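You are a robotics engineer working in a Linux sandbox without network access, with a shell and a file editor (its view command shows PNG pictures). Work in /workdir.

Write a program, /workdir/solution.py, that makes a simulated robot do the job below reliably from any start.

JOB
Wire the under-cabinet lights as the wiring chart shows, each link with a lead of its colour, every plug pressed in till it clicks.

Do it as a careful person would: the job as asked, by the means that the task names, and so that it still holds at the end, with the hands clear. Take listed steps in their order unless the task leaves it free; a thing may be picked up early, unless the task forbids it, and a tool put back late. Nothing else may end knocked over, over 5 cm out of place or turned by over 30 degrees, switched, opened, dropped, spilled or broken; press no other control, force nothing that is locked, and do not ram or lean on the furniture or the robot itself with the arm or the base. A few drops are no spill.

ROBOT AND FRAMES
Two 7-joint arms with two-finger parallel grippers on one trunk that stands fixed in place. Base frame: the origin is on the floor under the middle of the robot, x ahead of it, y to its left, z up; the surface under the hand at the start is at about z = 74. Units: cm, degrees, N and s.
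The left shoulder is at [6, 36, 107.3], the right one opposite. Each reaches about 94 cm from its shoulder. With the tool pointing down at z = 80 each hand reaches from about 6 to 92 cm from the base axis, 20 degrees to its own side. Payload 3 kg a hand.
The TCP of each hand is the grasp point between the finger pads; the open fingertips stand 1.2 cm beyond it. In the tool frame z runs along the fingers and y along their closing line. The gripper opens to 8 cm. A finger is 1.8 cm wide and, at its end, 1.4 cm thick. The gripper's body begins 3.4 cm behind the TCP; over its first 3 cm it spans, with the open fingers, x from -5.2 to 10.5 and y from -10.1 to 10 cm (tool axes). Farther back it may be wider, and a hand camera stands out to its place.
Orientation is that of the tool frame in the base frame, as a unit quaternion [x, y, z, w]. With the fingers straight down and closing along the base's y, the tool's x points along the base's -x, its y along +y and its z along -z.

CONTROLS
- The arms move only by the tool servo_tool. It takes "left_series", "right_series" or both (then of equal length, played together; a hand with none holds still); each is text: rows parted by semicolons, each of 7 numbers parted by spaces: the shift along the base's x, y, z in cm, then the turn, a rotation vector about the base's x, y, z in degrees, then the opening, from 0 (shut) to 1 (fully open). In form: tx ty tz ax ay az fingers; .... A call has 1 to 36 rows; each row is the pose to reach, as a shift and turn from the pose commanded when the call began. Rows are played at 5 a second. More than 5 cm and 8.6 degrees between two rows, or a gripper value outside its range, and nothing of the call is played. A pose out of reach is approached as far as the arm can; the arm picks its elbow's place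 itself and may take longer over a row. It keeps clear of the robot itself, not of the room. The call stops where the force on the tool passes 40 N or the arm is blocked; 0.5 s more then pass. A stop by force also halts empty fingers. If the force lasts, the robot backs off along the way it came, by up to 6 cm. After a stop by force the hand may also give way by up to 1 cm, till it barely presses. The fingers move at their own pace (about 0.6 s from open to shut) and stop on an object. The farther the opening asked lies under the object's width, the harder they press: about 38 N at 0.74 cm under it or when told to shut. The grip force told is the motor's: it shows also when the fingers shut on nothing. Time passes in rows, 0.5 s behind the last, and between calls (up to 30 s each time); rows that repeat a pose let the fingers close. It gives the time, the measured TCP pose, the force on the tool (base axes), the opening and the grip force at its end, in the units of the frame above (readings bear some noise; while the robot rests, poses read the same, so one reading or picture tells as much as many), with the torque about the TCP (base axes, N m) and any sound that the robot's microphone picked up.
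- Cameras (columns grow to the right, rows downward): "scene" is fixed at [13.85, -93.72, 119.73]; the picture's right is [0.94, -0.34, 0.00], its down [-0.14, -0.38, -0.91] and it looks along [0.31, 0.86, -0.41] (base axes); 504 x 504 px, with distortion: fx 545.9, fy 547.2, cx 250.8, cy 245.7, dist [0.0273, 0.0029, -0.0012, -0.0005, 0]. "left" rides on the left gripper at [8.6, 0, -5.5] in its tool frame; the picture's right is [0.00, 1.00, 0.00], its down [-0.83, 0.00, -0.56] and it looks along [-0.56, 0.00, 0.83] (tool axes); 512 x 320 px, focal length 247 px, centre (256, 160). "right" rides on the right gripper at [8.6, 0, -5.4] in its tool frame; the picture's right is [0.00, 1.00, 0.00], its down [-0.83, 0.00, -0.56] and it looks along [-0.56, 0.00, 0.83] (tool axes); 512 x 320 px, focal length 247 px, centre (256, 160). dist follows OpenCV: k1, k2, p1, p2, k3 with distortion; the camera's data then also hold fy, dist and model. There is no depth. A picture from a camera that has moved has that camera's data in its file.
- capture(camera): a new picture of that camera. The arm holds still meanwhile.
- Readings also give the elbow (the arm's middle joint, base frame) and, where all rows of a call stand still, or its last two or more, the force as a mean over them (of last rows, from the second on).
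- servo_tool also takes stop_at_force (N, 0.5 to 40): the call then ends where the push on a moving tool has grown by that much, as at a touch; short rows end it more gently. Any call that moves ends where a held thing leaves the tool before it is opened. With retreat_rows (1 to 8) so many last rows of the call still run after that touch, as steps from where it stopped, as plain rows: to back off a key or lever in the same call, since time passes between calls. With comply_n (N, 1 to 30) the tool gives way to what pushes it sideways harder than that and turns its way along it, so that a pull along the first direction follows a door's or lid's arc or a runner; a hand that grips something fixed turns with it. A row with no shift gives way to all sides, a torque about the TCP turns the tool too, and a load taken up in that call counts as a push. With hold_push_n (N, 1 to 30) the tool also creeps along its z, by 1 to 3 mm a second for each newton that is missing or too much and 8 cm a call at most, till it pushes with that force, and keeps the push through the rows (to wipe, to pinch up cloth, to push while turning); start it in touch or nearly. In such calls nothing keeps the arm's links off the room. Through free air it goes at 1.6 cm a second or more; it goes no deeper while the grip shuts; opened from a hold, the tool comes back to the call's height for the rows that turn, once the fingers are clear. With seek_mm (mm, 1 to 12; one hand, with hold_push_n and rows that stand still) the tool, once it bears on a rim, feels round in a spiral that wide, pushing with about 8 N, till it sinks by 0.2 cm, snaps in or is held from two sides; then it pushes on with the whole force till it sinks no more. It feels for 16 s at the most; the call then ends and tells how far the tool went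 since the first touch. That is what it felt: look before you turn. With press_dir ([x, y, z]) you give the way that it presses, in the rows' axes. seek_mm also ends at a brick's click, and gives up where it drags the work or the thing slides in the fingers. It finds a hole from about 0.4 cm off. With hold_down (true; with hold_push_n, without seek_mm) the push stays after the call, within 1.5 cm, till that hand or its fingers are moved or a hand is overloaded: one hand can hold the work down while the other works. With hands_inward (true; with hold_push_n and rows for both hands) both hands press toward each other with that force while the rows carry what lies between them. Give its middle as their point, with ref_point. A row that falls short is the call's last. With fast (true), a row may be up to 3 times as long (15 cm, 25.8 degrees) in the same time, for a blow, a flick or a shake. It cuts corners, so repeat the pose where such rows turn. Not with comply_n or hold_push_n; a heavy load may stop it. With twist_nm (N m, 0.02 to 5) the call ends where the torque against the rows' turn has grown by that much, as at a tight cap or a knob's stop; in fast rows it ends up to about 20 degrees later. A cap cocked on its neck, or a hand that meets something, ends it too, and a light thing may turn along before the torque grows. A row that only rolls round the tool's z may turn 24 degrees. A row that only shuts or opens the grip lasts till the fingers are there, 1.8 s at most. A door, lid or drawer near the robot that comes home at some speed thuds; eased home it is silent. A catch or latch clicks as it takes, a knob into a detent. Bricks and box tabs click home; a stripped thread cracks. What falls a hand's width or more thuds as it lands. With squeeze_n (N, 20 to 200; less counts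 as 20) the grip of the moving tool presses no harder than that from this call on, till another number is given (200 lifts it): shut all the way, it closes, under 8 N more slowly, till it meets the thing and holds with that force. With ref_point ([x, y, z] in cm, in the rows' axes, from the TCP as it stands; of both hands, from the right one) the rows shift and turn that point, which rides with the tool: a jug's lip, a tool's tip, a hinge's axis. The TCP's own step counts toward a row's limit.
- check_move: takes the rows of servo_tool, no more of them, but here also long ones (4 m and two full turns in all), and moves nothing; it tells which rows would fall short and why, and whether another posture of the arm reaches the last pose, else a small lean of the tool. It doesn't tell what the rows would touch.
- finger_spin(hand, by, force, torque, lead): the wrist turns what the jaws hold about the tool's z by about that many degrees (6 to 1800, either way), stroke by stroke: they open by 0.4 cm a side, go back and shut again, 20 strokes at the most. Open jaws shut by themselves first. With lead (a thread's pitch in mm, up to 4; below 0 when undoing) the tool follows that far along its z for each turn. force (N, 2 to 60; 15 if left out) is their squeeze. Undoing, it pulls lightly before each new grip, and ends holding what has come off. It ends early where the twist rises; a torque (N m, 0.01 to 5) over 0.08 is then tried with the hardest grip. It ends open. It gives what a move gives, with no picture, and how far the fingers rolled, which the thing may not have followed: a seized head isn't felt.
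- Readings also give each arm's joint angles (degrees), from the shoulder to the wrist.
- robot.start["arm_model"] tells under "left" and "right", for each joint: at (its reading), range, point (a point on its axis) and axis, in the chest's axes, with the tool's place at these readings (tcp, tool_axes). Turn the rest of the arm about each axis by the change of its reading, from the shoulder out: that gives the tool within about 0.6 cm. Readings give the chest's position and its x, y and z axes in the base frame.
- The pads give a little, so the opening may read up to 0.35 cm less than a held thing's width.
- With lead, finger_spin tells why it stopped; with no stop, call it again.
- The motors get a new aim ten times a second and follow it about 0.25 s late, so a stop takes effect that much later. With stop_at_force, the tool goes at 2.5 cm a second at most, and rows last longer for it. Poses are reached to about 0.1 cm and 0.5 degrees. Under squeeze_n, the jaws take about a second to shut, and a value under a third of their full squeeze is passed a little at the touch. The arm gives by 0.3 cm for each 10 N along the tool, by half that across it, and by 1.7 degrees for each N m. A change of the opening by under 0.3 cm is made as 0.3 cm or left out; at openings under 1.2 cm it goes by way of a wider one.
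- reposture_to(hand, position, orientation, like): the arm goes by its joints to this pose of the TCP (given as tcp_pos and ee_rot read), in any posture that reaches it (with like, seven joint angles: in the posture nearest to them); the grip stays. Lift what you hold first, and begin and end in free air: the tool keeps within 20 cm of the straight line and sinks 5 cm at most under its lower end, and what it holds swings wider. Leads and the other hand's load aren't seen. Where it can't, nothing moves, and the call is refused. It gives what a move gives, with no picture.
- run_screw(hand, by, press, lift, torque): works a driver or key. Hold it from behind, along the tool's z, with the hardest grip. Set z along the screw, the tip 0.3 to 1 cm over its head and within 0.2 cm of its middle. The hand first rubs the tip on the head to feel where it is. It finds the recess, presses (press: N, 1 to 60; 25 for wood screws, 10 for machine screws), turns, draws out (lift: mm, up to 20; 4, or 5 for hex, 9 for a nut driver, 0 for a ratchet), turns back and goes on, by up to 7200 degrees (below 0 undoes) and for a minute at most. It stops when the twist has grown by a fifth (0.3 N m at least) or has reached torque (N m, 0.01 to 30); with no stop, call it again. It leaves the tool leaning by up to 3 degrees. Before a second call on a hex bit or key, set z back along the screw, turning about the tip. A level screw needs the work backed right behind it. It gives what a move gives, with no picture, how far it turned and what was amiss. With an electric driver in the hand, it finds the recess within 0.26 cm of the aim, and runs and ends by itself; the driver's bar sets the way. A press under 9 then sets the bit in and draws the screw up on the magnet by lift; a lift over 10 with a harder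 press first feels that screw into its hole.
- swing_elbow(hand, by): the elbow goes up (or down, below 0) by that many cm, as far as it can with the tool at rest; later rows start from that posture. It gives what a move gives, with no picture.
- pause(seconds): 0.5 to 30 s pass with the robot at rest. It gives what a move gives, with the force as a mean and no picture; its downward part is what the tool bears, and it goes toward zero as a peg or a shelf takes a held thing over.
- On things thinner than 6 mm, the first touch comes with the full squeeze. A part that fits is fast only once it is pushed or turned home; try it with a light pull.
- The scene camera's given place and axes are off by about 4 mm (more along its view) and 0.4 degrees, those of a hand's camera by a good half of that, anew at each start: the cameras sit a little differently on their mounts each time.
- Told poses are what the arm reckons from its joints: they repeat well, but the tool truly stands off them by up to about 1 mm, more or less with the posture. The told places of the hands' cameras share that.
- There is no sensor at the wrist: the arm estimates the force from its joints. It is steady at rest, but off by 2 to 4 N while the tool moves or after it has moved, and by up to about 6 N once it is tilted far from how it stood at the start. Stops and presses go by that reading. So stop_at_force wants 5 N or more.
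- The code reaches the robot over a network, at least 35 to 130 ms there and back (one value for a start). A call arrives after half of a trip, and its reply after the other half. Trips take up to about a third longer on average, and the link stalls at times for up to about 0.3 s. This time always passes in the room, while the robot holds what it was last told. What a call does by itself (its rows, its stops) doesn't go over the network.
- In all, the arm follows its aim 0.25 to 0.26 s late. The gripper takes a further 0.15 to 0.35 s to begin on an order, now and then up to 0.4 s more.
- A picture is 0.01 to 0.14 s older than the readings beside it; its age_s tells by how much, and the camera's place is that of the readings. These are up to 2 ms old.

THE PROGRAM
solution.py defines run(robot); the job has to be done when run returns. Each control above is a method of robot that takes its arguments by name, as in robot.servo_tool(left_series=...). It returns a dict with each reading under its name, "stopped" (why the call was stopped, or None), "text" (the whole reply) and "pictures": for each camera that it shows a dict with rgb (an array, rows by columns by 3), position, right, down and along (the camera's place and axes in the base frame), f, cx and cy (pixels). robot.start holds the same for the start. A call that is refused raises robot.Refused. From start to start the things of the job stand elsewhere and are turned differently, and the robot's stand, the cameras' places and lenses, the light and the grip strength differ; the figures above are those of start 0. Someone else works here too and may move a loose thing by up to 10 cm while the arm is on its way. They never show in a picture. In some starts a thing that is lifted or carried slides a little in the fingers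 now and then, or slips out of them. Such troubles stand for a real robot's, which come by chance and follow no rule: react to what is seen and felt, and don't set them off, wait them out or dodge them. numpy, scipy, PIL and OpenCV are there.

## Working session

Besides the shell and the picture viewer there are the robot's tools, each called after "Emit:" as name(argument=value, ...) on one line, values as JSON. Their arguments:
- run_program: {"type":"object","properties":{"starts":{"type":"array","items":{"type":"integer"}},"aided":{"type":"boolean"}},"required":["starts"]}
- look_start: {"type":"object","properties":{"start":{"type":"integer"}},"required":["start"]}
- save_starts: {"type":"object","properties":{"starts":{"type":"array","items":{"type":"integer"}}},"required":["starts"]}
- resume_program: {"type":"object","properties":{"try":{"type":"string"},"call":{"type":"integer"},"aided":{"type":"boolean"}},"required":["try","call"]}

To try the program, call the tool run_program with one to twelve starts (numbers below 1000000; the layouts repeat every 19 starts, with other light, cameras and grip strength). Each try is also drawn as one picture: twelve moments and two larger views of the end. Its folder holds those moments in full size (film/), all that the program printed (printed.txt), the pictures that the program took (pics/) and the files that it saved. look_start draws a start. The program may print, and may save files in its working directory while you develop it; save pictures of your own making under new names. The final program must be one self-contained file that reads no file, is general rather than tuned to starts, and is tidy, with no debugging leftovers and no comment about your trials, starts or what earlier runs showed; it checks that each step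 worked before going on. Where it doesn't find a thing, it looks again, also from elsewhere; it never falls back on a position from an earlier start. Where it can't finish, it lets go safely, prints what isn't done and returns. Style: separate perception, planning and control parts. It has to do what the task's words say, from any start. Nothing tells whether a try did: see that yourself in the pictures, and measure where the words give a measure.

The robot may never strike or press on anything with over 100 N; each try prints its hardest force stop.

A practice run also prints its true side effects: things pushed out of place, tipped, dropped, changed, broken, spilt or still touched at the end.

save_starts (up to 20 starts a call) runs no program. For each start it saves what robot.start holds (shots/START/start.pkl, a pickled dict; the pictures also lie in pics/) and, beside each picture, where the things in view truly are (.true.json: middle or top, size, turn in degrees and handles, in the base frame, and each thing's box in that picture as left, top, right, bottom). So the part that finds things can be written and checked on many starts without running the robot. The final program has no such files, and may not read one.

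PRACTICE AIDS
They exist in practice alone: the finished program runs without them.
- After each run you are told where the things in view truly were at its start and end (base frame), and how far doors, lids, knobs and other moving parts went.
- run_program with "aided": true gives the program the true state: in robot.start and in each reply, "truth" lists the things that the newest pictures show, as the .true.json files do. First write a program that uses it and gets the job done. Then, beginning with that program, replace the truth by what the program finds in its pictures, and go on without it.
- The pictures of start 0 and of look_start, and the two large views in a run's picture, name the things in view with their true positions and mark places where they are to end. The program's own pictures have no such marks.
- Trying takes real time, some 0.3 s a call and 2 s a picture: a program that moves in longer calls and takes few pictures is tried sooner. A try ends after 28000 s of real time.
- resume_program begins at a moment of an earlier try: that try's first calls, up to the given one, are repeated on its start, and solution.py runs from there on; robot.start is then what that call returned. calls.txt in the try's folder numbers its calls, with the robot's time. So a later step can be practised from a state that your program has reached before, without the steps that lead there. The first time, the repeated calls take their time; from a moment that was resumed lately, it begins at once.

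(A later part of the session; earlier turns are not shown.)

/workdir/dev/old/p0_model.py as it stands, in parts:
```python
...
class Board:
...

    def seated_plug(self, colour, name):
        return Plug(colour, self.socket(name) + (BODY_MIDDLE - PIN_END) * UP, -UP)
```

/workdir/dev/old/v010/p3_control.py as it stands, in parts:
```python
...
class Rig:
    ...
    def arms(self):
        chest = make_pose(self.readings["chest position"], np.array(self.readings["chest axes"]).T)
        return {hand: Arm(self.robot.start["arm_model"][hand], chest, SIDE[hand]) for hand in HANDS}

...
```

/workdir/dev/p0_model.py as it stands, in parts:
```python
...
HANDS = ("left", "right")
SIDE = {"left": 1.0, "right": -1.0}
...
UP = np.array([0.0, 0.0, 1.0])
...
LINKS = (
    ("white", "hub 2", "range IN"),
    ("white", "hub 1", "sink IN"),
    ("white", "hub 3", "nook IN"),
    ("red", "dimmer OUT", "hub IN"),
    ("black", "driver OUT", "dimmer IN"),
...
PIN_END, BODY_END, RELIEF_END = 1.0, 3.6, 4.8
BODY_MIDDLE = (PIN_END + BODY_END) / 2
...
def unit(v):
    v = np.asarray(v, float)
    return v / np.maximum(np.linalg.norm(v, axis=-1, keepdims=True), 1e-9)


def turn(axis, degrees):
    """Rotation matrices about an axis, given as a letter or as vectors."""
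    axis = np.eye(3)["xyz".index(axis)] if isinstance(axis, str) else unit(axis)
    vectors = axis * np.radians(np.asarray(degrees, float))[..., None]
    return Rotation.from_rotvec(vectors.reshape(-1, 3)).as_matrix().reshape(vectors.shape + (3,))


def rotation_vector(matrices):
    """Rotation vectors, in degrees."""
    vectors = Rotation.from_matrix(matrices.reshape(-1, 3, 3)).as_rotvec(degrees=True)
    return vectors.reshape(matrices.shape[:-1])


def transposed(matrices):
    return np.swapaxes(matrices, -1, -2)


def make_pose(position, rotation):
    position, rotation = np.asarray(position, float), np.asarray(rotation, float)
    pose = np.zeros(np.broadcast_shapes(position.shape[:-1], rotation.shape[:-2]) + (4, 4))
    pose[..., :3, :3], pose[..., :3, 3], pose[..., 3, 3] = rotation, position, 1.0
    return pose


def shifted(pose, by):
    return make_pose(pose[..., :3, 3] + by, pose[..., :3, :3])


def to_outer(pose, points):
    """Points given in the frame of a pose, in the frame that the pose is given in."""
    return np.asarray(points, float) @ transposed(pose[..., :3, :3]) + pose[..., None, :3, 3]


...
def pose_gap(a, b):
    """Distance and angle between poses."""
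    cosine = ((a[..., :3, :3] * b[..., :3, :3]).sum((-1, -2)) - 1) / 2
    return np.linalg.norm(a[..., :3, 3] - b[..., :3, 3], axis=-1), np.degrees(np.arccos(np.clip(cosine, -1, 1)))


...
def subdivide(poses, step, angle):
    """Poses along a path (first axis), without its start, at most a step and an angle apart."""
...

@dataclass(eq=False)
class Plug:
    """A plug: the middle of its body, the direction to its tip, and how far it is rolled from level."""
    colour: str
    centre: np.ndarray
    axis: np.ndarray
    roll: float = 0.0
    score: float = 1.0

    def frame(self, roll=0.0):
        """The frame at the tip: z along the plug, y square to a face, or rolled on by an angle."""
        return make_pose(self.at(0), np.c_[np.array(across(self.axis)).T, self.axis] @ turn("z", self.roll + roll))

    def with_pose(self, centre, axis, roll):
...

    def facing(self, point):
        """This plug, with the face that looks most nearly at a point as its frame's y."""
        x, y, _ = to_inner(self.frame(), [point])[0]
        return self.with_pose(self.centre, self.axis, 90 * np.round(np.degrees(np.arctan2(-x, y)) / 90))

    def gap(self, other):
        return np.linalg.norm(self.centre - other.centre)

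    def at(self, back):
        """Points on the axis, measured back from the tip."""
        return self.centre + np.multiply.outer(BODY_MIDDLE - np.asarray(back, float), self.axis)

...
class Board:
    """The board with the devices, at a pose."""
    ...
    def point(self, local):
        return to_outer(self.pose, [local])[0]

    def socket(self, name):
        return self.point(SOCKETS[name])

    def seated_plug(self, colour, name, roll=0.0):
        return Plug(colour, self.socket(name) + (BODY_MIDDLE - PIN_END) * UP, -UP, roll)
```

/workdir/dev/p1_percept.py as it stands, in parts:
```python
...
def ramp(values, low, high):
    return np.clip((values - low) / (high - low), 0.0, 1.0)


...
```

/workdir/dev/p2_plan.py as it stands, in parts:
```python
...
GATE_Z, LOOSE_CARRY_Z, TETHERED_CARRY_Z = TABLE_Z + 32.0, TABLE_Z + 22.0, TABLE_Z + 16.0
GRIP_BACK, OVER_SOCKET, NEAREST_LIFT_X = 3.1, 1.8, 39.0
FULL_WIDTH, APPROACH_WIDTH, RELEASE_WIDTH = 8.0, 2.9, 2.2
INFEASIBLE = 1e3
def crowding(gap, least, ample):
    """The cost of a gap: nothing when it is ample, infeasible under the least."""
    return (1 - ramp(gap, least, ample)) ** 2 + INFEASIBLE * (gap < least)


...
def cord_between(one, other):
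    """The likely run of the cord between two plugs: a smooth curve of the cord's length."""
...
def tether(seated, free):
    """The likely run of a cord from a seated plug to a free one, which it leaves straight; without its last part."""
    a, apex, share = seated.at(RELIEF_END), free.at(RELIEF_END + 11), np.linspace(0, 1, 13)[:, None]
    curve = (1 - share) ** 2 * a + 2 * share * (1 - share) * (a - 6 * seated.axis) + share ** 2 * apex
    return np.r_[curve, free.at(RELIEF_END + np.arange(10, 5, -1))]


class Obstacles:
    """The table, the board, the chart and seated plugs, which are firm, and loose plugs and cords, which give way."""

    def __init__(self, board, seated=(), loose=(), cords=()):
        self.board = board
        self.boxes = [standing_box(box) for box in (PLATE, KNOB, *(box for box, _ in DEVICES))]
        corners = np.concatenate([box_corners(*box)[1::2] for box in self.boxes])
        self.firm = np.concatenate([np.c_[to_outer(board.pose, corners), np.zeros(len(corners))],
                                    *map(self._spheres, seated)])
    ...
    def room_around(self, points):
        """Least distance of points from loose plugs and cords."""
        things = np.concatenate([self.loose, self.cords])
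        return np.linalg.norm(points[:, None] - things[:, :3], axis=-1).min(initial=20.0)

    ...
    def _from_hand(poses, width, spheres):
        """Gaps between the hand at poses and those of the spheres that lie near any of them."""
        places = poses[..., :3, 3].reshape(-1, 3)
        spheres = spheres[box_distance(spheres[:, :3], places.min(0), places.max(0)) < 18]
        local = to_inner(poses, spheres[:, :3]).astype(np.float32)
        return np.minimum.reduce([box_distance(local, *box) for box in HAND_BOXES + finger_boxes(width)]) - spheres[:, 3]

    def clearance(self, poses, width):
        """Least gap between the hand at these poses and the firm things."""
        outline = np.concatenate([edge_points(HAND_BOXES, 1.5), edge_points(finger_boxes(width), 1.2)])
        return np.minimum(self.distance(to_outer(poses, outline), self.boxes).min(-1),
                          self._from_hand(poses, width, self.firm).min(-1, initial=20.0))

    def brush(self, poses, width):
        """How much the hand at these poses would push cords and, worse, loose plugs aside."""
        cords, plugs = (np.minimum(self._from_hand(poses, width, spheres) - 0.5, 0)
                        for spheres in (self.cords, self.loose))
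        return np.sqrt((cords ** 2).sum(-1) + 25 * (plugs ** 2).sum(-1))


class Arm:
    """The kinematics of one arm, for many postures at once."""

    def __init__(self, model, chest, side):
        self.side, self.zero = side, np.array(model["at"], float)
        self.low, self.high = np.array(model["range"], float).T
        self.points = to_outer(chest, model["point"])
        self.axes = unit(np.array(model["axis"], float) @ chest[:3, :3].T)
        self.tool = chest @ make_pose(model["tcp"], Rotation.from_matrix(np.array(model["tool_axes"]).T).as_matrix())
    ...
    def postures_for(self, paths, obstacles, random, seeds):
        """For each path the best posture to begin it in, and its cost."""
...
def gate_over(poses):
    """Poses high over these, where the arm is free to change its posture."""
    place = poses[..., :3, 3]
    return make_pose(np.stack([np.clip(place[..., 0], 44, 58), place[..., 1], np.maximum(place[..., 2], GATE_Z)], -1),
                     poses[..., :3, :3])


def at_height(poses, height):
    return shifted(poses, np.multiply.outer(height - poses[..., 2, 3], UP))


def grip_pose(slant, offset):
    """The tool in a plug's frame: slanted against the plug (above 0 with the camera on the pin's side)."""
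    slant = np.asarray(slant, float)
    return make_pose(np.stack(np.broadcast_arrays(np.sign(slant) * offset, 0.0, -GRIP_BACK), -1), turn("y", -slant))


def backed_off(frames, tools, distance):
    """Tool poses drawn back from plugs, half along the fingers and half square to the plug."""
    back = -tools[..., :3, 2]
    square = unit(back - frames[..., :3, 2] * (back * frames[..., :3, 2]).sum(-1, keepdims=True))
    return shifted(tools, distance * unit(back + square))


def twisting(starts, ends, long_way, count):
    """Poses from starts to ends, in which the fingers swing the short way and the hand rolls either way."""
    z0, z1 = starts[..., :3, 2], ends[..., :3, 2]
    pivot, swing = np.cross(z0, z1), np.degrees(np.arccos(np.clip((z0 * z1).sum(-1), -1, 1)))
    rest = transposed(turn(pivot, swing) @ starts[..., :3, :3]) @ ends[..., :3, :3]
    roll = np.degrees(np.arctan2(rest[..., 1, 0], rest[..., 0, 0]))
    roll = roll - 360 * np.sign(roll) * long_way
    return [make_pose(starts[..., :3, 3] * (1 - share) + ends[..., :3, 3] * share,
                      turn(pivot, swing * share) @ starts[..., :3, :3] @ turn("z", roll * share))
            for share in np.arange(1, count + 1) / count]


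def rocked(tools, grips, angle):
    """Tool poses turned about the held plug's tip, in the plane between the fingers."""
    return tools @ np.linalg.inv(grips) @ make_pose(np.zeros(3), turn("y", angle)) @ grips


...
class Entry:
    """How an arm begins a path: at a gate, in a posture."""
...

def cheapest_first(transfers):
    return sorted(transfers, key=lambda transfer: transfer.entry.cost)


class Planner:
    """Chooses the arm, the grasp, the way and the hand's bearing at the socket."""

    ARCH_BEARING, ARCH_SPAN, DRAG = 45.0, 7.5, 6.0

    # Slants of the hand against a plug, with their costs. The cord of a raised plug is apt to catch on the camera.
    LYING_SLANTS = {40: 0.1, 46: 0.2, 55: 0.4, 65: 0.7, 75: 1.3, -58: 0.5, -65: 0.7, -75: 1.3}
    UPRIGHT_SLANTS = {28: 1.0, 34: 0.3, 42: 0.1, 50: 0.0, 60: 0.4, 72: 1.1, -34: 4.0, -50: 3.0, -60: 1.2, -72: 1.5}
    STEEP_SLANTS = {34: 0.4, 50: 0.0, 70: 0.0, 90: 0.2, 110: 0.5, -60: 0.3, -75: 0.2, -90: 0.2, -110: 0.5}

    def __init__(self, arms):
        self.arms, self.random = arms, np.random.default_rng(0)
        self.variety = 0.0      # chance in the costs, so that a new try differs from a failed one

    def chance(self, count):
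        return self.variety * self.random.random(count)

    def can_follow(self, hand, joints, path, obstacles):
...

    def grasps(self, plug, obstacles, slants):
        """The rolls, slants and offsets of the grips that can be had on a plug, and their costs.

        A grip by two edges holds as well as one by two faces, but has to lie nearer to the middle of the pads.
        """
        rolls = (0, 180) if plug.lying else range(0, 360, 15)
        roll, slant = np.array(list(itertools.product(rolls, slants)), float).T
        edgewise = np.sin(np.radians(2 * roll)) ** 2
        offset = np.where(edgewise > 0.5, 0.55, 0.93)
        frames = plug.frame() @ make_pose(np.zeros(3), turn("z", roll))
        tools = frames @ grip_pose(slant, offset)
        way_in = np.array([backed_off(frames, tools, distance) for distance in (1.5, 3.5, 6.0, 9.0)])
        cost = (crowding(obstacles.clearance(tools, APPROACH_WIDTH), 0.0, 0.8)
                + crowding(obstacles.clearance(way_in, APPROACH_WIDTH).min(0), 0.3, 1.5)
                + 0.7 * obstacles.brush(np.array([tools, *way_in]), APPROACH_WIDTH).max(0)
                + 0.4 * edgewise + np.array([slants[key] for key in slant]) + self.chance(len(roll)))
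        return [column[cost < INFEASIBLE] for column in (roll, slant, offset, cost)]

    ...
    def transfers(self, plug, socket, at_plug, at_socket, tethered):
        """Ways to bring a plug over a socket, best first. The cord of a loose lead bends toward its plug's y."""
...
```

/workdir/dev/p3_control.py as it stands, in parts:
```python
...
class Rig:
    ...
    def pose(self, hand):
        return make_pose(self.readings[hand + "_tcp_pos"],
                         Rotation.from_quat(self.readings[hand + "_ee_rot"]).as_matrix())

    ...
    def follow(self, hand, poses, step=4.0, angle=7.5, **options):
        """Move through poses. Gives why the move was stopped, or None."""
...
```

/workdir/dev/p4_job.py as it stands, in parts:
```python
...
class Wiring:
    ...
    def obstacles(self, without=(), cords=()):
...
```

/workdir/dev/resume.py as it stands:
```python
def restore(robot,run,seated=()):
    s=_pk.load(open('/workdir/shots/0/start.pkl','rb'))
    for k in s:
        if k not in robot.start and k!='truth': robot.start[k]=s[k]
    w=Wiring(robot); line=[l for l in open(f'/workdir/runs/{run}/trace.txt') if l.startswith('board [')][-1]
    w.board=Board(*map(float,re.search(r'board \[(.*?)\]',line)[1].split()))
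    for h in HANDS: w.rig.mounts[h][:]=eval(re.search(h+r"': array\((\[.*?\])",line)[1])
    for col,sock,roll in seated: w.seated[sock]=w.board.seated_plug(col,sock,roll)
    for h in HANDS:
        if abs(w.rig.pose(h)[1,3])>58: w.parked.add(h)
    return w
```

```bash
cd /workdir && cat > tmp/t28.py <<'E'
exec(open('/workdir/dev/load.py').read())
s=pickle.load(open('shots/0/start.pkl','rb'))
chest=make_pose(s['chest position'],np.array(s['chest axes']).T)
pl=Planner({h:Arm(s['arm_model'][h],chest,SIDE[h]) for h in HANDS})
b=Board(58,0,74,0)
def mk(col,sock,side,beta,r=7.5,tilt=50,daz=-6,roll=47):
    az=np.radians(beta+daz); be=np.radians(beta); t=np.radians(tilt)
    c=b.socket(sock)+[-r*np.sin(be),side*r*np.cos(be),0]; c[2]=74+0.1+2.3*np.cos(t)
    return Plug(col,c,np.array([-np.cos(az)*np.sin(t),-side*np.sin(az)*np.sin(t),-np.cos(t)]),roll if side<0 else 90-roll)
def case(k,done):
    col,a,c=LINKS[k]; seated={n:b.seated_plug(LINKS[j][0],n) for j in done for n in LINKS[j][1:]}
    cords=[cord_between(seated[u],seated[v]) for _,u,v in LINKS if u in seated and v in seated]
    seated[a]=b.seated_plug(col,a)
    for sg in (1,-1):
      out=[]
      for beta in (35,45,55,65,75,90):
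        f=mk(col,a,sg,beta)
        T=pl.transfers(f,c,Obstacles(b,seated.values(),[],cords+[tether(seated[a],f)]),Obstacles(b,seated.values(),[],cords),True)
        out.append('%d: '%beta+('%2d %.1f s%d'%(len(T),T[0].entry.cost,np.round(np.degrees(np.arctan2(-T[0].grip[0, 2], T[0].grip[2, 2])))) if T else '--'))
      print(c,done,sg,' | '.join(out),flush=True)
if __name__=='__main__':
  case(0,[]); case(1,[0]); case(1,[0,3]); case(0,[3]); case(5,[0,1,2])
E
time python tmp/t28.py
```

```text
range IN [] 1 35: -- | 45: 24 3.3 s34 | 55: 24 3.3 s34 | 65: 24 3.3 s34 | 75: 24 3.3 s34 | 90: 23 3.5 s34
range IN [] -1 35: -- | 45: 24 3.3 s34 | 55: 24 3.3 s34 | 65: 24 3.3 s34 | 75: 24 3.3 s34 | 90: 24 3.4 s34
sink IN [0] 1 35: -- | 45: 24 3.3 s34 | 55: 23 3.2 s34 | 65: 24 3.3 s34 | 75: 24 3.3 s34 | 90: 24 3.6 s34
sink IN [0] -1 35: -- | 45: 23 3.5 s34 | 55: 22 3.2 s34 | 65: 21 3.2 s34 | 75: 20 3.4 s34 | 90: 21 3.6 s34
sink IN [0, 3] 1 35: -- | 45: 11 5.2 s34 | 55: 15 4.2 s34 | 65: 15 4.2 s34 | 75: 20 4.1 s34 | 90: 21 4.3 s34
sink IN [0, 3] -1 35: -- | 45: 17 4.3 s34 | 55: 17 4.0 s34 | 65: 17 4.0 s34 | 75: 17 4.2 s34 | 90: 16 4.2 s34
range IN [3] 1 35: -- | 45:  8 7.4 s-34 | 55: 16 3.3 s34 | 65: 24 3.3 s34 | 75: 24 3.4 s34 | 90: 23 3.7 s34
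range IN [3] -1 35: -- | 45: 24 3.3 s34 | 55: 24 3.3 s34 | 65: 24 3.3 s34 | 75: 24 3.4 s34 | 90: 24 3.4 s34
range OUT [0, 1, 2] 1 35: -- | 45: 20 1.6 s50 | 55: 25 1.6 s50 | 65: 32 1.6 s50 | 75: 31 1.7 s50 | 90: 30 1.4 s50
range OUT [0, 1, 2] -1 35: -- | 45: 22 2.0 s50 | 55: 22 1.9 s50 | 65: 20 2.0 s50 | 75: 20 2.3 s42 | 90: 16 2.5 s50
real	1m32.842s
user	1m29.691s
sys	0m1.518s
```

```bash
cd /workdir && python - <<'E'
p='dev/p2_plan.py'; s=open(p).read()

# ---- obstacles: gap to loose plugs
old=s[s.index("    def brush(self, poses, width):"):s.index("class Arm:")]
new='''    def squeeze(self, poses, width):
        """Least gap between the hand at these poses and the loose plugs."""
        return self._from_hand(poses, width, self.loose).min(-1, initial=20.0)

    def brush(self, poses, width):
        """How much the hand at these poses would push cords and, worse, loose plugs aside."""
        cords, plugs = (np.minimum(self._from_hand(poses, width, spheres) - 0.5, 0)
                        for spheres in (self.cords, self.loose))
        return np.sqrt((cords ** 2).sum(-1) + 25 * (plugs ** 2).sum(-1))


'''
s=s.replace(old,new)

old=s[s.index("class Obstacles:"):s.index("class Obstacles:")]
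s=s.replace('''class Obstacles:''','''def covers(upper, lower):
    """Whether the loop of one lead lies across the plugs of another or the cord just behind them."""
    ends = np.concatenate([plug.at(np.arange(11.0)) for plug in lower])
    return upper != lower and np.linalg.norm((cord_between(*upper)[4:-4, None] - ends)[..., :2], axis=-1).min() < 1.2


class Obstacles:''')

old=s[s.index("def twisting("):s.index("def rocked(")]
new='''def airlift(starts, descent, height, long_way):
    """Ways up from poses, across at a height and down through others. Across, the hand may roll the long way round."""
    lifted, staged = at_height(starts, height), at_height(descent[0], height)
    lifted[:, 0, 3] = np.maximum(lifted[:, 0, 3], NEAREST_LIFT_X)
    z0, z1 = lifted[:, :3, 2], staged[:, :3, 2]
    pivot, swing = np.cross(z0, z1), np.degrees(np.arccos(np.clip((z0 * z1).sum(-1), -1, 1)))
    rest = transposed(turn(pivot, swing) @ lifted[:, :3, :3]) @ staged[:, :3, :3]
    roll = np.degrees(np.arctan2(rest[:, 1, 0], rest[:, 0, 0]))
    roll = roll - 360 * np.sign(roll) * long_way
    crossing = [make_pose(lifted[:, :3, 3] * (1 - share) + staged[:, :3, 3] * share,
                          turn(pivot, swing * share) @ lifted[:, :3, :3] @ turn("z", roll * share))
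                for share in np.linspace(0, 1, 7)]
    return np.array([shifted(starts, 2.0 * UP), *crossing, *descent])


'''
s=s.replace(old,new)

old=s[s.index('@dataclass\nclass Transfer:'):s.index("def cheapest_first")]
new='''@dataclass
class Transfer:
    """A way to take a plug and bring it to a goal."""
    entry: Entry
    plug: Plug
    goal: Plug
    frame: np.ndarray       # the plug's frame, with y the way the fingers close
    grip: np.ndarray        # the tool in that frame
    hover: np.ndarray
    carry: np.ndarray       # the tool's poses after the grasp


'''
s=s.replace(old,new)
s=s.replace("ARCH_BEARING, ARCH_SPAN, DRAG = 45.0, 7.5, 6.0","ARCH_BEARING, ARCH_SPAN = 65.0, 7.5")
s=s.replace('''    STEEP_SLANTS = {34: 0.4, 50: 0.0, 70: 0.0, 90: 0.2, 110: 0.5, -60: 0.3, -75: 0.2, -90: 0.2, -110: 0.5}
''','''    SEATED_SLANTS = {34: 0.1, 42: 0.0, 50: 0.1, 60: 0.4, -58: 0.6}
    CORD_SLANTS = {90: 0.0, -90: 0.0, 75: 0.6, -75: 0.6}
''')
old=s[s.index("    def grasps(self"):]
new='''    def grasps(self, plug, obstacles, slants, rolls):
        """The costs, rolls, slants and offsets of the grips that can be had on a plug.

        A grip by two edges holds as well as one by two faces, but has to lie nearer to the middle of the pads.
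        """
        roll, slant = np.array(list(itertools.product(rolls, slants)), float).T
        edgewise = np.sin(np.radians(2 * roll)) ** 2
        offset = np.where(edgewise > 0.5, 0.55, 0.93)
        frames = plug.frame() @ make_pose(np.zeros(3), turn("z", roll))
        tools = frames @ grip_pose(slant, offset)
        way_in = np.array([backed_off(frames, tools, distance) for distance in (1.5, 3.5, 6.0, 9.0)])
        cost = (crowding(obstacles.clearance(tools, APPROACH_WIDTH), 0.0, 0.8)
                + crowding(obstacles.clearance(way_in, APPROACH_WIDTH).min(0), 0.3, 1.5)
                + 0.7 * obstacles.brush(np.array([tools, *way_in]), APPROACH_WIDTH).max(0)
                + INFEASIBLE * plug.lying * (obstacles.squeeze(tools, APPROACH_WIDTH) < -0.6)
                + 0.4 * edgewise + np.array([slants[key] for key in slant]) + self.chance(len(roll)))
        return list(zip(*(column[cost < INFEASIBLE] for column in (cost, roll, slant, offset))))

    def insertions(self, seated, grip, obstacles):
        """The rolls and frames of a plug in its socket, and their costs for this grip."""
        rolls = np.arange(0, 360, 10.0)
        frames = seated.frame() @ make_pose(np.zeros(3), turn("z", rolls))
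        home = frames @ grip
        cost = (crowding(obstacles.clearance(home, RELEASE_WIDTH), 0.2, 1.2)
                + crowding(obstacles.clearance(backed_off(frames, home, 4.0), RELEASE_WIDTH), 0.3, 1.5)
                + 0.15 * obstacles.brush(home, RELEASE_WIDTH)
                + 0.6 * (1 + np.sign(grip[0, 3]) * frames[:, :3, 0] @ obstacles.board.pose[:3, 0]))
        return rolls, frames, cost + self.chance(len(rolls))

    def landing(self, seated, rolls, obstacles):
        """The costs of rolls of a lead's only seated plug, by where its cord arches and lets the other plug land."""
        front = -obstacles.board.pose[:3, 0]
        arch = (seated.frame()[:3, :3] @ turn("z", rolls))[:, :, 1]
        places = seated.centre + self.ARCH_SPAN * arch + 1.5 * front
        gaps = np.linalg.norm(places[:, None, :2] - obstacles.loose[:, :2], axis=-1).min(1, initial=10.0)
        return 10 * (arch @ front - np.sin(np.radians(self.ARCH_BEARING))) ** 2 + 1 - ramp(gaps, 1.5, 4.5)

    def transfers(self, plug, socket, at_plug, at_socket, tethered):
        """Ways to bring a plug over a socket, best first. The cord of a loose lead bends toward its plug's y."""
        seated, by_grip, options = at_plug.board.seated_plug(plug.colour, socket), {}, []
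        choices = (self.LYING_SLANTS, (0, 180)) if plug.lying else (self.UPRIGHT_SLANTS, range(0, 360, 15))
        for grasp_cost, roll, slant, offset in self.grasps(plug, at_plug, *choices):
            grip = grip_pose(slant, offset)
            if (slant, offset) not in by_grip:
                by_grip[slant, offset] = self.insertions(seated, grip, at_socket)
            rolls, ends, cost = by_grip[slant, offset]
            if tethered:
                cost = cost + grasp_cost + (pose_gap(plug.frame(roll), ends)[1] / 130) ** 2
            else:
                cost = cost + grasp_cost + self.landing(seated, rolls - roll, at_socket)
            options += [(cost[k], plug, seated.rolled(rolls[k] - roll), roll, grip)
                        for k in np.argsort(cost)[:12 if plug.lying else 4] if cost[k] < INFEASIBLE]

        def route(grasp, home, long_way):
            over = shifted(home, (OVER_SOCKET + PIN_END) * UP)
            if tethered:
                return airlift(grasp, [over], TETHERED_CARRY_Z, long_way)
            return airlift(grasp, [shifted(over, -6.0 * at_socket.board.pose[:3, 0]), over], LOOSE_CARRY_Z, long_way)

        return self._best_ways(options, route, (False,) if tethered else (False, True), at_socket)

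    def turns(self, seated, at_plug, at_socket):
        """Ways to turn a seated plug, whose cord arches toward its y, so that its free plug lands better."""
        angles = np.array([25.0, 40.0, 60.0, -25.0, -40.0, -60.0])
        options = [(cost + landing, seated, seated.rolled(angle), roll, grip_pose(slant, offset))
                   for cost, roll, slant, offset in self.grasps(seated, at_plug, self.SEATED_SLANTS, range(0, 360, 45))
                   for angle, landing in zip(angles, self.landing(seated, angles, at_socket) + self.chance(len(angles)))]

        def route(grasp, home, _):
            about = make_pose(seated.centre, np.eye(3))
            spin = rotation_vector(home[:, :3, :3] @ transposed(grasp[:, :3, :3]))[:, 2]
            return np.array([about @ make_pose(np.zeros(3), turn("z", spin * share)) @ np.linalg.inv(about) @ grasp
                             for share in (0.25, 0.5, 0.75, 1.0)])

        return self._best_ways(options, route, (False,), at_socket)

    def lay_downs(self, plug, cord, at_cord, at_table):
        """Ways to lift a lead by its cord and draw it out in free room, with its plugs trailing toward the board."""
        board, spots, options = at_table.board, [], []
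        for y in range(-36, 37, 4):
            room = at_table.room_around(to_outer(board.pose, [(x, y, 0.5) for x in range(-22, -2, 3)]))
            spots.append((4 * (1 - ramp(room, 2, 9)) + abs(y) / 40 + self.chance(1)[0], y))
        for k in (8, 10, 12, 14, 16):
            piece = cord_piece(plug.colour, cord[k], cord[k + 1] - cord[k - 1], board)
            side = np.sign((plug.centre - cord[k]) @ piece.frame()[:3, 1])
            for cost, roll, slant, offset in self.grasps(piece, at_cord, self.CORD_SLANTS, (0, 180)):
                for (crowd, y), bearing in itertools.product(sorted(spots)[:3], (-20, 0, 20)):
                    along = board.pose[:3, :3] @ turn("z", bearing) @ [0.0, -side, 0.0]
                    goal = cord_piece(plug.colour, board.point((-21.0, y, 1.0)), along, board)
                    options.append((cost + crowd + abs(k - 12) / 4 + abs(bearing) / 40, piece, goal, roll,
                                    grip_pose(slant, offset)))

        def route(grasp, home, long_way):
            start = shifted(home, 15.0 * board.pose[:3, 0] + 15.0 * UP)
            return airlift(grasp, [start, home], LOOSE_CARRY_Z, long_way)

        return self._best_ways(options, route, (False, True), at_table)

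    def _best_ways(self, options, route, long_ways, obstacles):
        """Transfers for the cheapest options; where there are few, postures are searched for more widely."""
        options, found = sorted(options, key=lambda option: option[0]), []
        for first, seeds in ((0, 12), (40, 12), (80, 12), (120, 12), (0, 60), (40, 60), (160, 20)):
            if first < len(options) and (len(found) < 6 or found[0].entry.cost > options[first][0] + 1.5 * seeds / 12):
                batch = [option + (way,) for option in options[first:first + 40] for way in long_ways]
                found = cheapest_first(found + self._ways(batch, route, obstacles, seeds))
        return found

    def _ways(self, options, route, obstacles, seeds):
        """The transfers that an arm can follow. An option is a cost, a plug, its goal, a roll, a grip and a way round."""
        cost, plugs, goals, rolls, grips, long_way = map(np.array, zip(*options))
        frames, ends = (np.array([plug.frame(roll) for plug, roll in zip(column, rolls)]) for column in (plugs, goals))
        grasp, home = frames @ grips, ends @ grips
        hover, away, carry = backed_off(frames, grasp, 9.0), backed_off(ends, home, 6.0), route(grasp, home, long_way)
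        cost = cost + crowding(obstacles.clearance(np.array(subdivide(carry, 3.0, 20.0)), 1.3).min(0), 0.3, 1.5)
        paths = np.array([gate_over(hover), hover, grasp, *carry, home, rocked(home, grips, 8), rocked(home, grips, -8),
                          away, at_height(away, GATE_Z)])
        found = []
        for hand in HANDS:
            joints, strain = self.arms[hand].postures_for(paths, obstacles, self.random, seeds)
            found += [Transfer(Entry(hand, paths[0, k], joints[k], cost[k] + strain[k]), plugs[k], goals[k], frames[k],
                               grips[k], hover[k], carry[:, k]) for k in np.flatnonzero(cost + strain < INFEASIBLE)]
        return found
'''
s=s.replace(old,new)
s=s.replace('''def covers(upper''','''def cord_piece(colour, point, along, board):
    """A piece of cord as if it were a plug, so placed that a grip on that plug takes the cord at this point."""
    axis, height = unit(along * [1, 1, 0]), max(point[2], board.place[2] + 0.55)
    return Plug(colour, np.r_[point[:2], height] + (GRIP_BACK - BODY_MIDDLE) * axis, axis)


def covers(upper''')
open(p,'w').write(s)

p='dev/p0_model.py'; s=open(p).read()
old=s[s.index("    def facing(self, point):"):s.index("    def gap(self, other):")]
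new='''    def rolled(self, angle):
        return Plug(self.colour, self.centre, self.axis, self.roll + angle, self.score)

    def facing(self, direction, step=90.0):
        """This plug, rolled by whole steps so that its frame's y looks most nearly in a direction."""
        x, y, _ = direction @ self.frame()[:3, :3]
        return self.rolled(step * np.round(np.degrees(np.arctan2(-x, y)) / step))

'''
s=s.replace(old,new)
s=s.replace('''    def seated_plug(self, colour, name, roll=0.0):
        return Plug(colour, self.socket(name) + (BODY_MIDDLE - PIN_END) * UP, -UP, roll)''','''    def seated_plug(self, colour, name):
        return Plug(colour, self.socket(name) + (BODY_MIDDLE - PIN_END) * UP, -UP)''')
open(p,'w').write(s)
E
sed -i 's/w.board.seated_plug(col,sock,roll)/w.board.seated_plug(col,sock).rolled(roll)/' dev/resume.py; grep -n "seated_plug" dev/*.py
```

```text
dev/p0_model.py:240:    def seated_plug(self, colour, name):
dev/p2_plan.py:346:        seated, by_grip, options = at_plug.board.seated_plug(plug.colour, socket), {}, []
dev/p4_job.py:302:            self.seated[socket] = self.board.seated_plug(transfer.plug.colour, socket, transfer.roll)
dev/resume.py:8:    for col,sock,roll in seated: w.seated[sock]=w.board.seated_plug(col,sock).rolled(roll)
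```

```bash
cd /workdir && grep -h "seek_mm" runs/011_start3[0236]/trace.txt | sed 's/.*STOP//' | sed 's/[-0-9.]\+/N/g' | sort | uniq -c | sort -rn | head; grep -h -A1 "seek_mm" runs/011_start3[02]/trace.txt | cut -c1-420 | sed 's/.*STOP//' | head -70; grep -h "^rock\|^seek" runs/010*/trace.txt runs/011_start3[0236]/trace.txt | awk '{print $1,$2,$NF}' | sort | uniq -c
```

```text
     23  stopped in row N (left hand): it sank and bears again, or is held from two sides; the commanded pose is now the measured one the left tool went since the first touch: [N, N, N] heard: snap
     21  stopped in row N (right hand): it sank and bears again, or is held from two sides; the commanded pose is now the measured one the right tool went since the first touch: [N, N, N] heard: snap
      5   N servo_tool {'left_series': 'N rows', 'hold_push_n': N, 'seek_mm': N, 'press_dir': [N, N, N]} t=N/N [N, N, N] w N F [N, N, N] q [N, N, N, N, N, N, N]  the left tool went since the first touch: [N, N, N]
      4  stopped in row N (left hand): it sank and bears again, or is held from two sides; the commanded pose is now the measured one the left tool went since the first touch: [N, N, N]
      3  stopped in row N (right hand): it sank and bears again, or is held from two sides; the commanded pose is now the measured one the right tool went since the first touch: [N, N, N]
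 stopped in row 3 (right hand): it sank and bears again, or is held from two sides; the commanded pose is now the measured one the right tool went since the first touch: [-0.1, -0.21, -0.92] heard: snap
seek 0.0 [-0.13 -0.22 -2.69] radial 0.23 w 1.24 True
--
 stopped in row 3 (left hand): it sank and bears again, or is held from two sides; the commanded pose is now the measured one the left tool went since the first touch: [-0.13, 0.02, -0.75] heard: snap
seek 0.0 [-0.08  0.16 -2.56] radial 0.08 w 1.22 True
--
 stopped in row 3 (right hand): it sank and bears again, or is held from two sides; the commanded pose is now the measured one the right tool went since the first touch: [-0.04, 0.05, -0.71] heard: snap
seek 0.0 [ 0.02 -0.06 -2.64] radial 0.05 w 1.22 True
--
 stopped in row 3 (left hand): it sank and bears again, or is held from two sides; the commanded pose is now the measured one the left tool went since the first touch: [0.07, 0.12, -0.67] heard: snap
seek 0.0 [ 0.2  0.1 -2.6] radial 0.02 w 1.24 True
--
 stopped in row 3 (left hand): it sank and bears again, or is held from two sides; the commanded pose is now the measured one the left tool went since the first touch: [-0.09, -0.13, -0.67] heard: snap
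seek 0.0 [-0.14 -0.14 -2.87] radial -0.18 w 1.2 True
--
 stopped in row 3 (left hand): it sank and bears again, or is held from two sides; the commanded pose is now the measured one the left tool went since the first touch: [-0.12, -0.05, -0.65] heard: snap
seek 0.0 [-0.2   0.1  -2.68] radial 0.19 w 1.24 True
--
 stopped in row 3 (left hand): it sank and bears again, or is held from two sides; the commanded pose is now the measured one the left tool went since the first touch: [-0.01, 0.23, -0.93] heard: snap
seek 0.0 [-0.06  0.21 -2.78] radial 0.21 w 1.24 True
--
 stopped in row 3 (right hand): it sank and bears again, or is held from two sides; the commanded pose is now the measured one the right tool went since the first touch: [-0.3, -0.01, -0.73] heard: snap
seek 0.0 [-0.21 -0.09 -2.81] radial 0.2 w 1.2 True
--
 stopped in row 3 (left hand): it sank and bears again, or is held from two sides; the commanded pose is now the measured one the left tool went since the first touch: [-0.18, 0.27, -0.98] heard: snap
seek 0.0 [-0.17  0.33 -2.85] radial -0.31 w 1.22 True
--
 stopped in row 3 (left hand): it sank and bears again, or is held from two sides; the commanded pose is now the measured one the left tool went since the first touch: [-0.18, 0.14, -0.85] heard: snap
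seek 0.0 [-0.04  0.09 -2.73] radial 0.07 w 1.22 True
--
 stopped in row 3 (left hand): it sank and bears again, or is held from two sides; the commanded pose is now the measured one the left tool went since the first touch: [-0.14, 0.07, -0.76] heard: snap
seek 0.0 [-0.15  0.17 -2.88] radial 0.19 w 1.24 True
--
 stopped in row 3 (right hand): it sank and bears again, or is held from two sides; the commanded pose is now the measured one the right tool went since the first touch: [-0.02, -0.09, -0.63] heard: snap
seek 0.0 [ 0.05 -0.06 -2.84] radial 0.04 w 1.24 True
--
 stopped in row 3 (left hand): it sank and bears again, or is held from two sides; the commanded pose is now the measured one the left tool went since the first touch: [-0.14, 0.22, -0.96] heard: snap
seek 0.0 [-0.19  0.27 -2.95] radial 0.33 w 1.22 True
--
 stopped in row 3 (left hand): it sank and bears again, or is held from two sides; the commanded pose is now the measured one the left tool went since the first touch: [-0.28, 0.02, -0.55]
seek 0.0 [-0.31  0.02 -2.48] radial 0.3 w 1.21 False
--
 stopped in row 3 (left hand): it sank and bears again, or is held from two sides; the commanded pose is now the measured one the left tool went since the first touch: [-0.2, 0.2, -0.97] heard: snap
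seek 0.0 [-0.26  0.19 -2.94] radial 0.32 w 1.24 True
--
 stopped in row 3 (right hand): it sank and bears again, or is held from two sides; the commanded pose is now the measured one the right tool went since the first touch: [0.0, 0.06, -0.67] heard: snap
seek 0.0 [ 0.    0.09 -2.29] radial 0.01 w 1.22 True
--
  131 servo_tool {'left_series': '3 rows', 'hold_push_n': 25, 'seek_mm': 6, 'press_dir': [0, 0, -1]} t=311/525 [58.06, -6.31, 80.76] w 1.22 F [0.1, -4.6, 1.8] q [74, 50, -29, 100, -55, 45, -49]  the left tool went since the first touch: [0.07, 0.01, -0.49]
seek 0.0 [-0.03  0.02 -2.7 ] radial -0.03 w 1.22 False
--
  133 servo_tool {'left_series': '3 rows', 'hold_push_n': 25, 'seek_mm': 6, 'press_dir': [0, 0, -1]} t=331/572 [59.4, -5.63, 81.51] w 1.22 F [0.5, 6.1, 6.2] q [72, 50, -28, 99, -58, 46, -49]  the left tool went since the first touch: [0.64, -0.04, -0.02]
seek 0.7 [ 1.31  0.7  -1.95] radial 1.47 w 1.22 False
--
  135 servo_tool {'left_series': '3 rows', 'hold_push_n': 25, 'seek_mm': 6, 'press_dir': [0, 0, -1]} t=351/623 [58.01, -6.91, 81.5] w 1.22 F [-2.7, 4.9, 5.4] q [72, 49, -26, 99, -58, 47, -49]  the left tool went since the first touch: [0.68, -0.06, -0.01]
seek -0.7 [-0.08 -0.58 -1.96] radial -0.37 w 1.22 False
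--
 stopped in row 3 (right hand): it sank and bears again, or is held from two sides; the commanded pose is now the measured one the right tool went since the first touch: [-0.14, 0.06, -0.88] heard: snap
seek 0.0 [-0.17  0.03 -2.88] radial -0.17 w 1.22 True
--
 stopped in row 3 (right hand): it sank and bears again, or is held from two sides; the commanded pose is now the measured one the right tool went since the first touch: [-0.26, 0.21, -0.98] heard: snap
seek 0.0 [-0.29  0.28 -2.58] radial -0.39 w 1.21 True
--
 stopped in row 3 (right hand): it sank and bears again, or is held from two sides; the commanded pose is now the measured one the right tool went since the first touch: [-0.23, 0.18, -0.7] heard: snap
seek 0.0 [-0.21  0.1  -2.66] radial 0.24 w 1.22 True
--
 stopped in row 3 (right hand): it sank and bears again, or is held from two sides; the commanded pose is now the measured one the right tool went since the first touch: [-0.04, -0.03, -0.65] heard: snap
seek 0.0 [-0.16  0.06 -2.81] radial 0.14 w 1.22 True
--
  754 servo_tool {'left_series': '3 rows', 'hold_push_n': 25, 'seek_mm': 6, 'press_dir': [0, 0, -1]} t=1696/2146 [58.05, 20.86, 82.06] w 1.22 F [1.0, -0.6, 8.9] q [96, 67, -70, 135, 127, 46, -80]  the left tool went since the first touch: [-0.07, -0.68, -0.04]
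      3 rock -0.0 False
      5 rock -10.0 False
      2 rock -10.0 True
      5 rock -15.0 False
      7 rock -5.0 False
      3 rock -5.0 True
      1 rock 0.0 True
      5 rock 10.0 False
      2 rock 10.0 True
      5 rock 15.0 False
      7 rock 5.0 False
      5 rock 5.0 True
      6 seek -0.7 False
     19 seek 0.0 False
    101 seek 0.0 True
      7 seek 0.7 False
      1 seek 0.7 True
```

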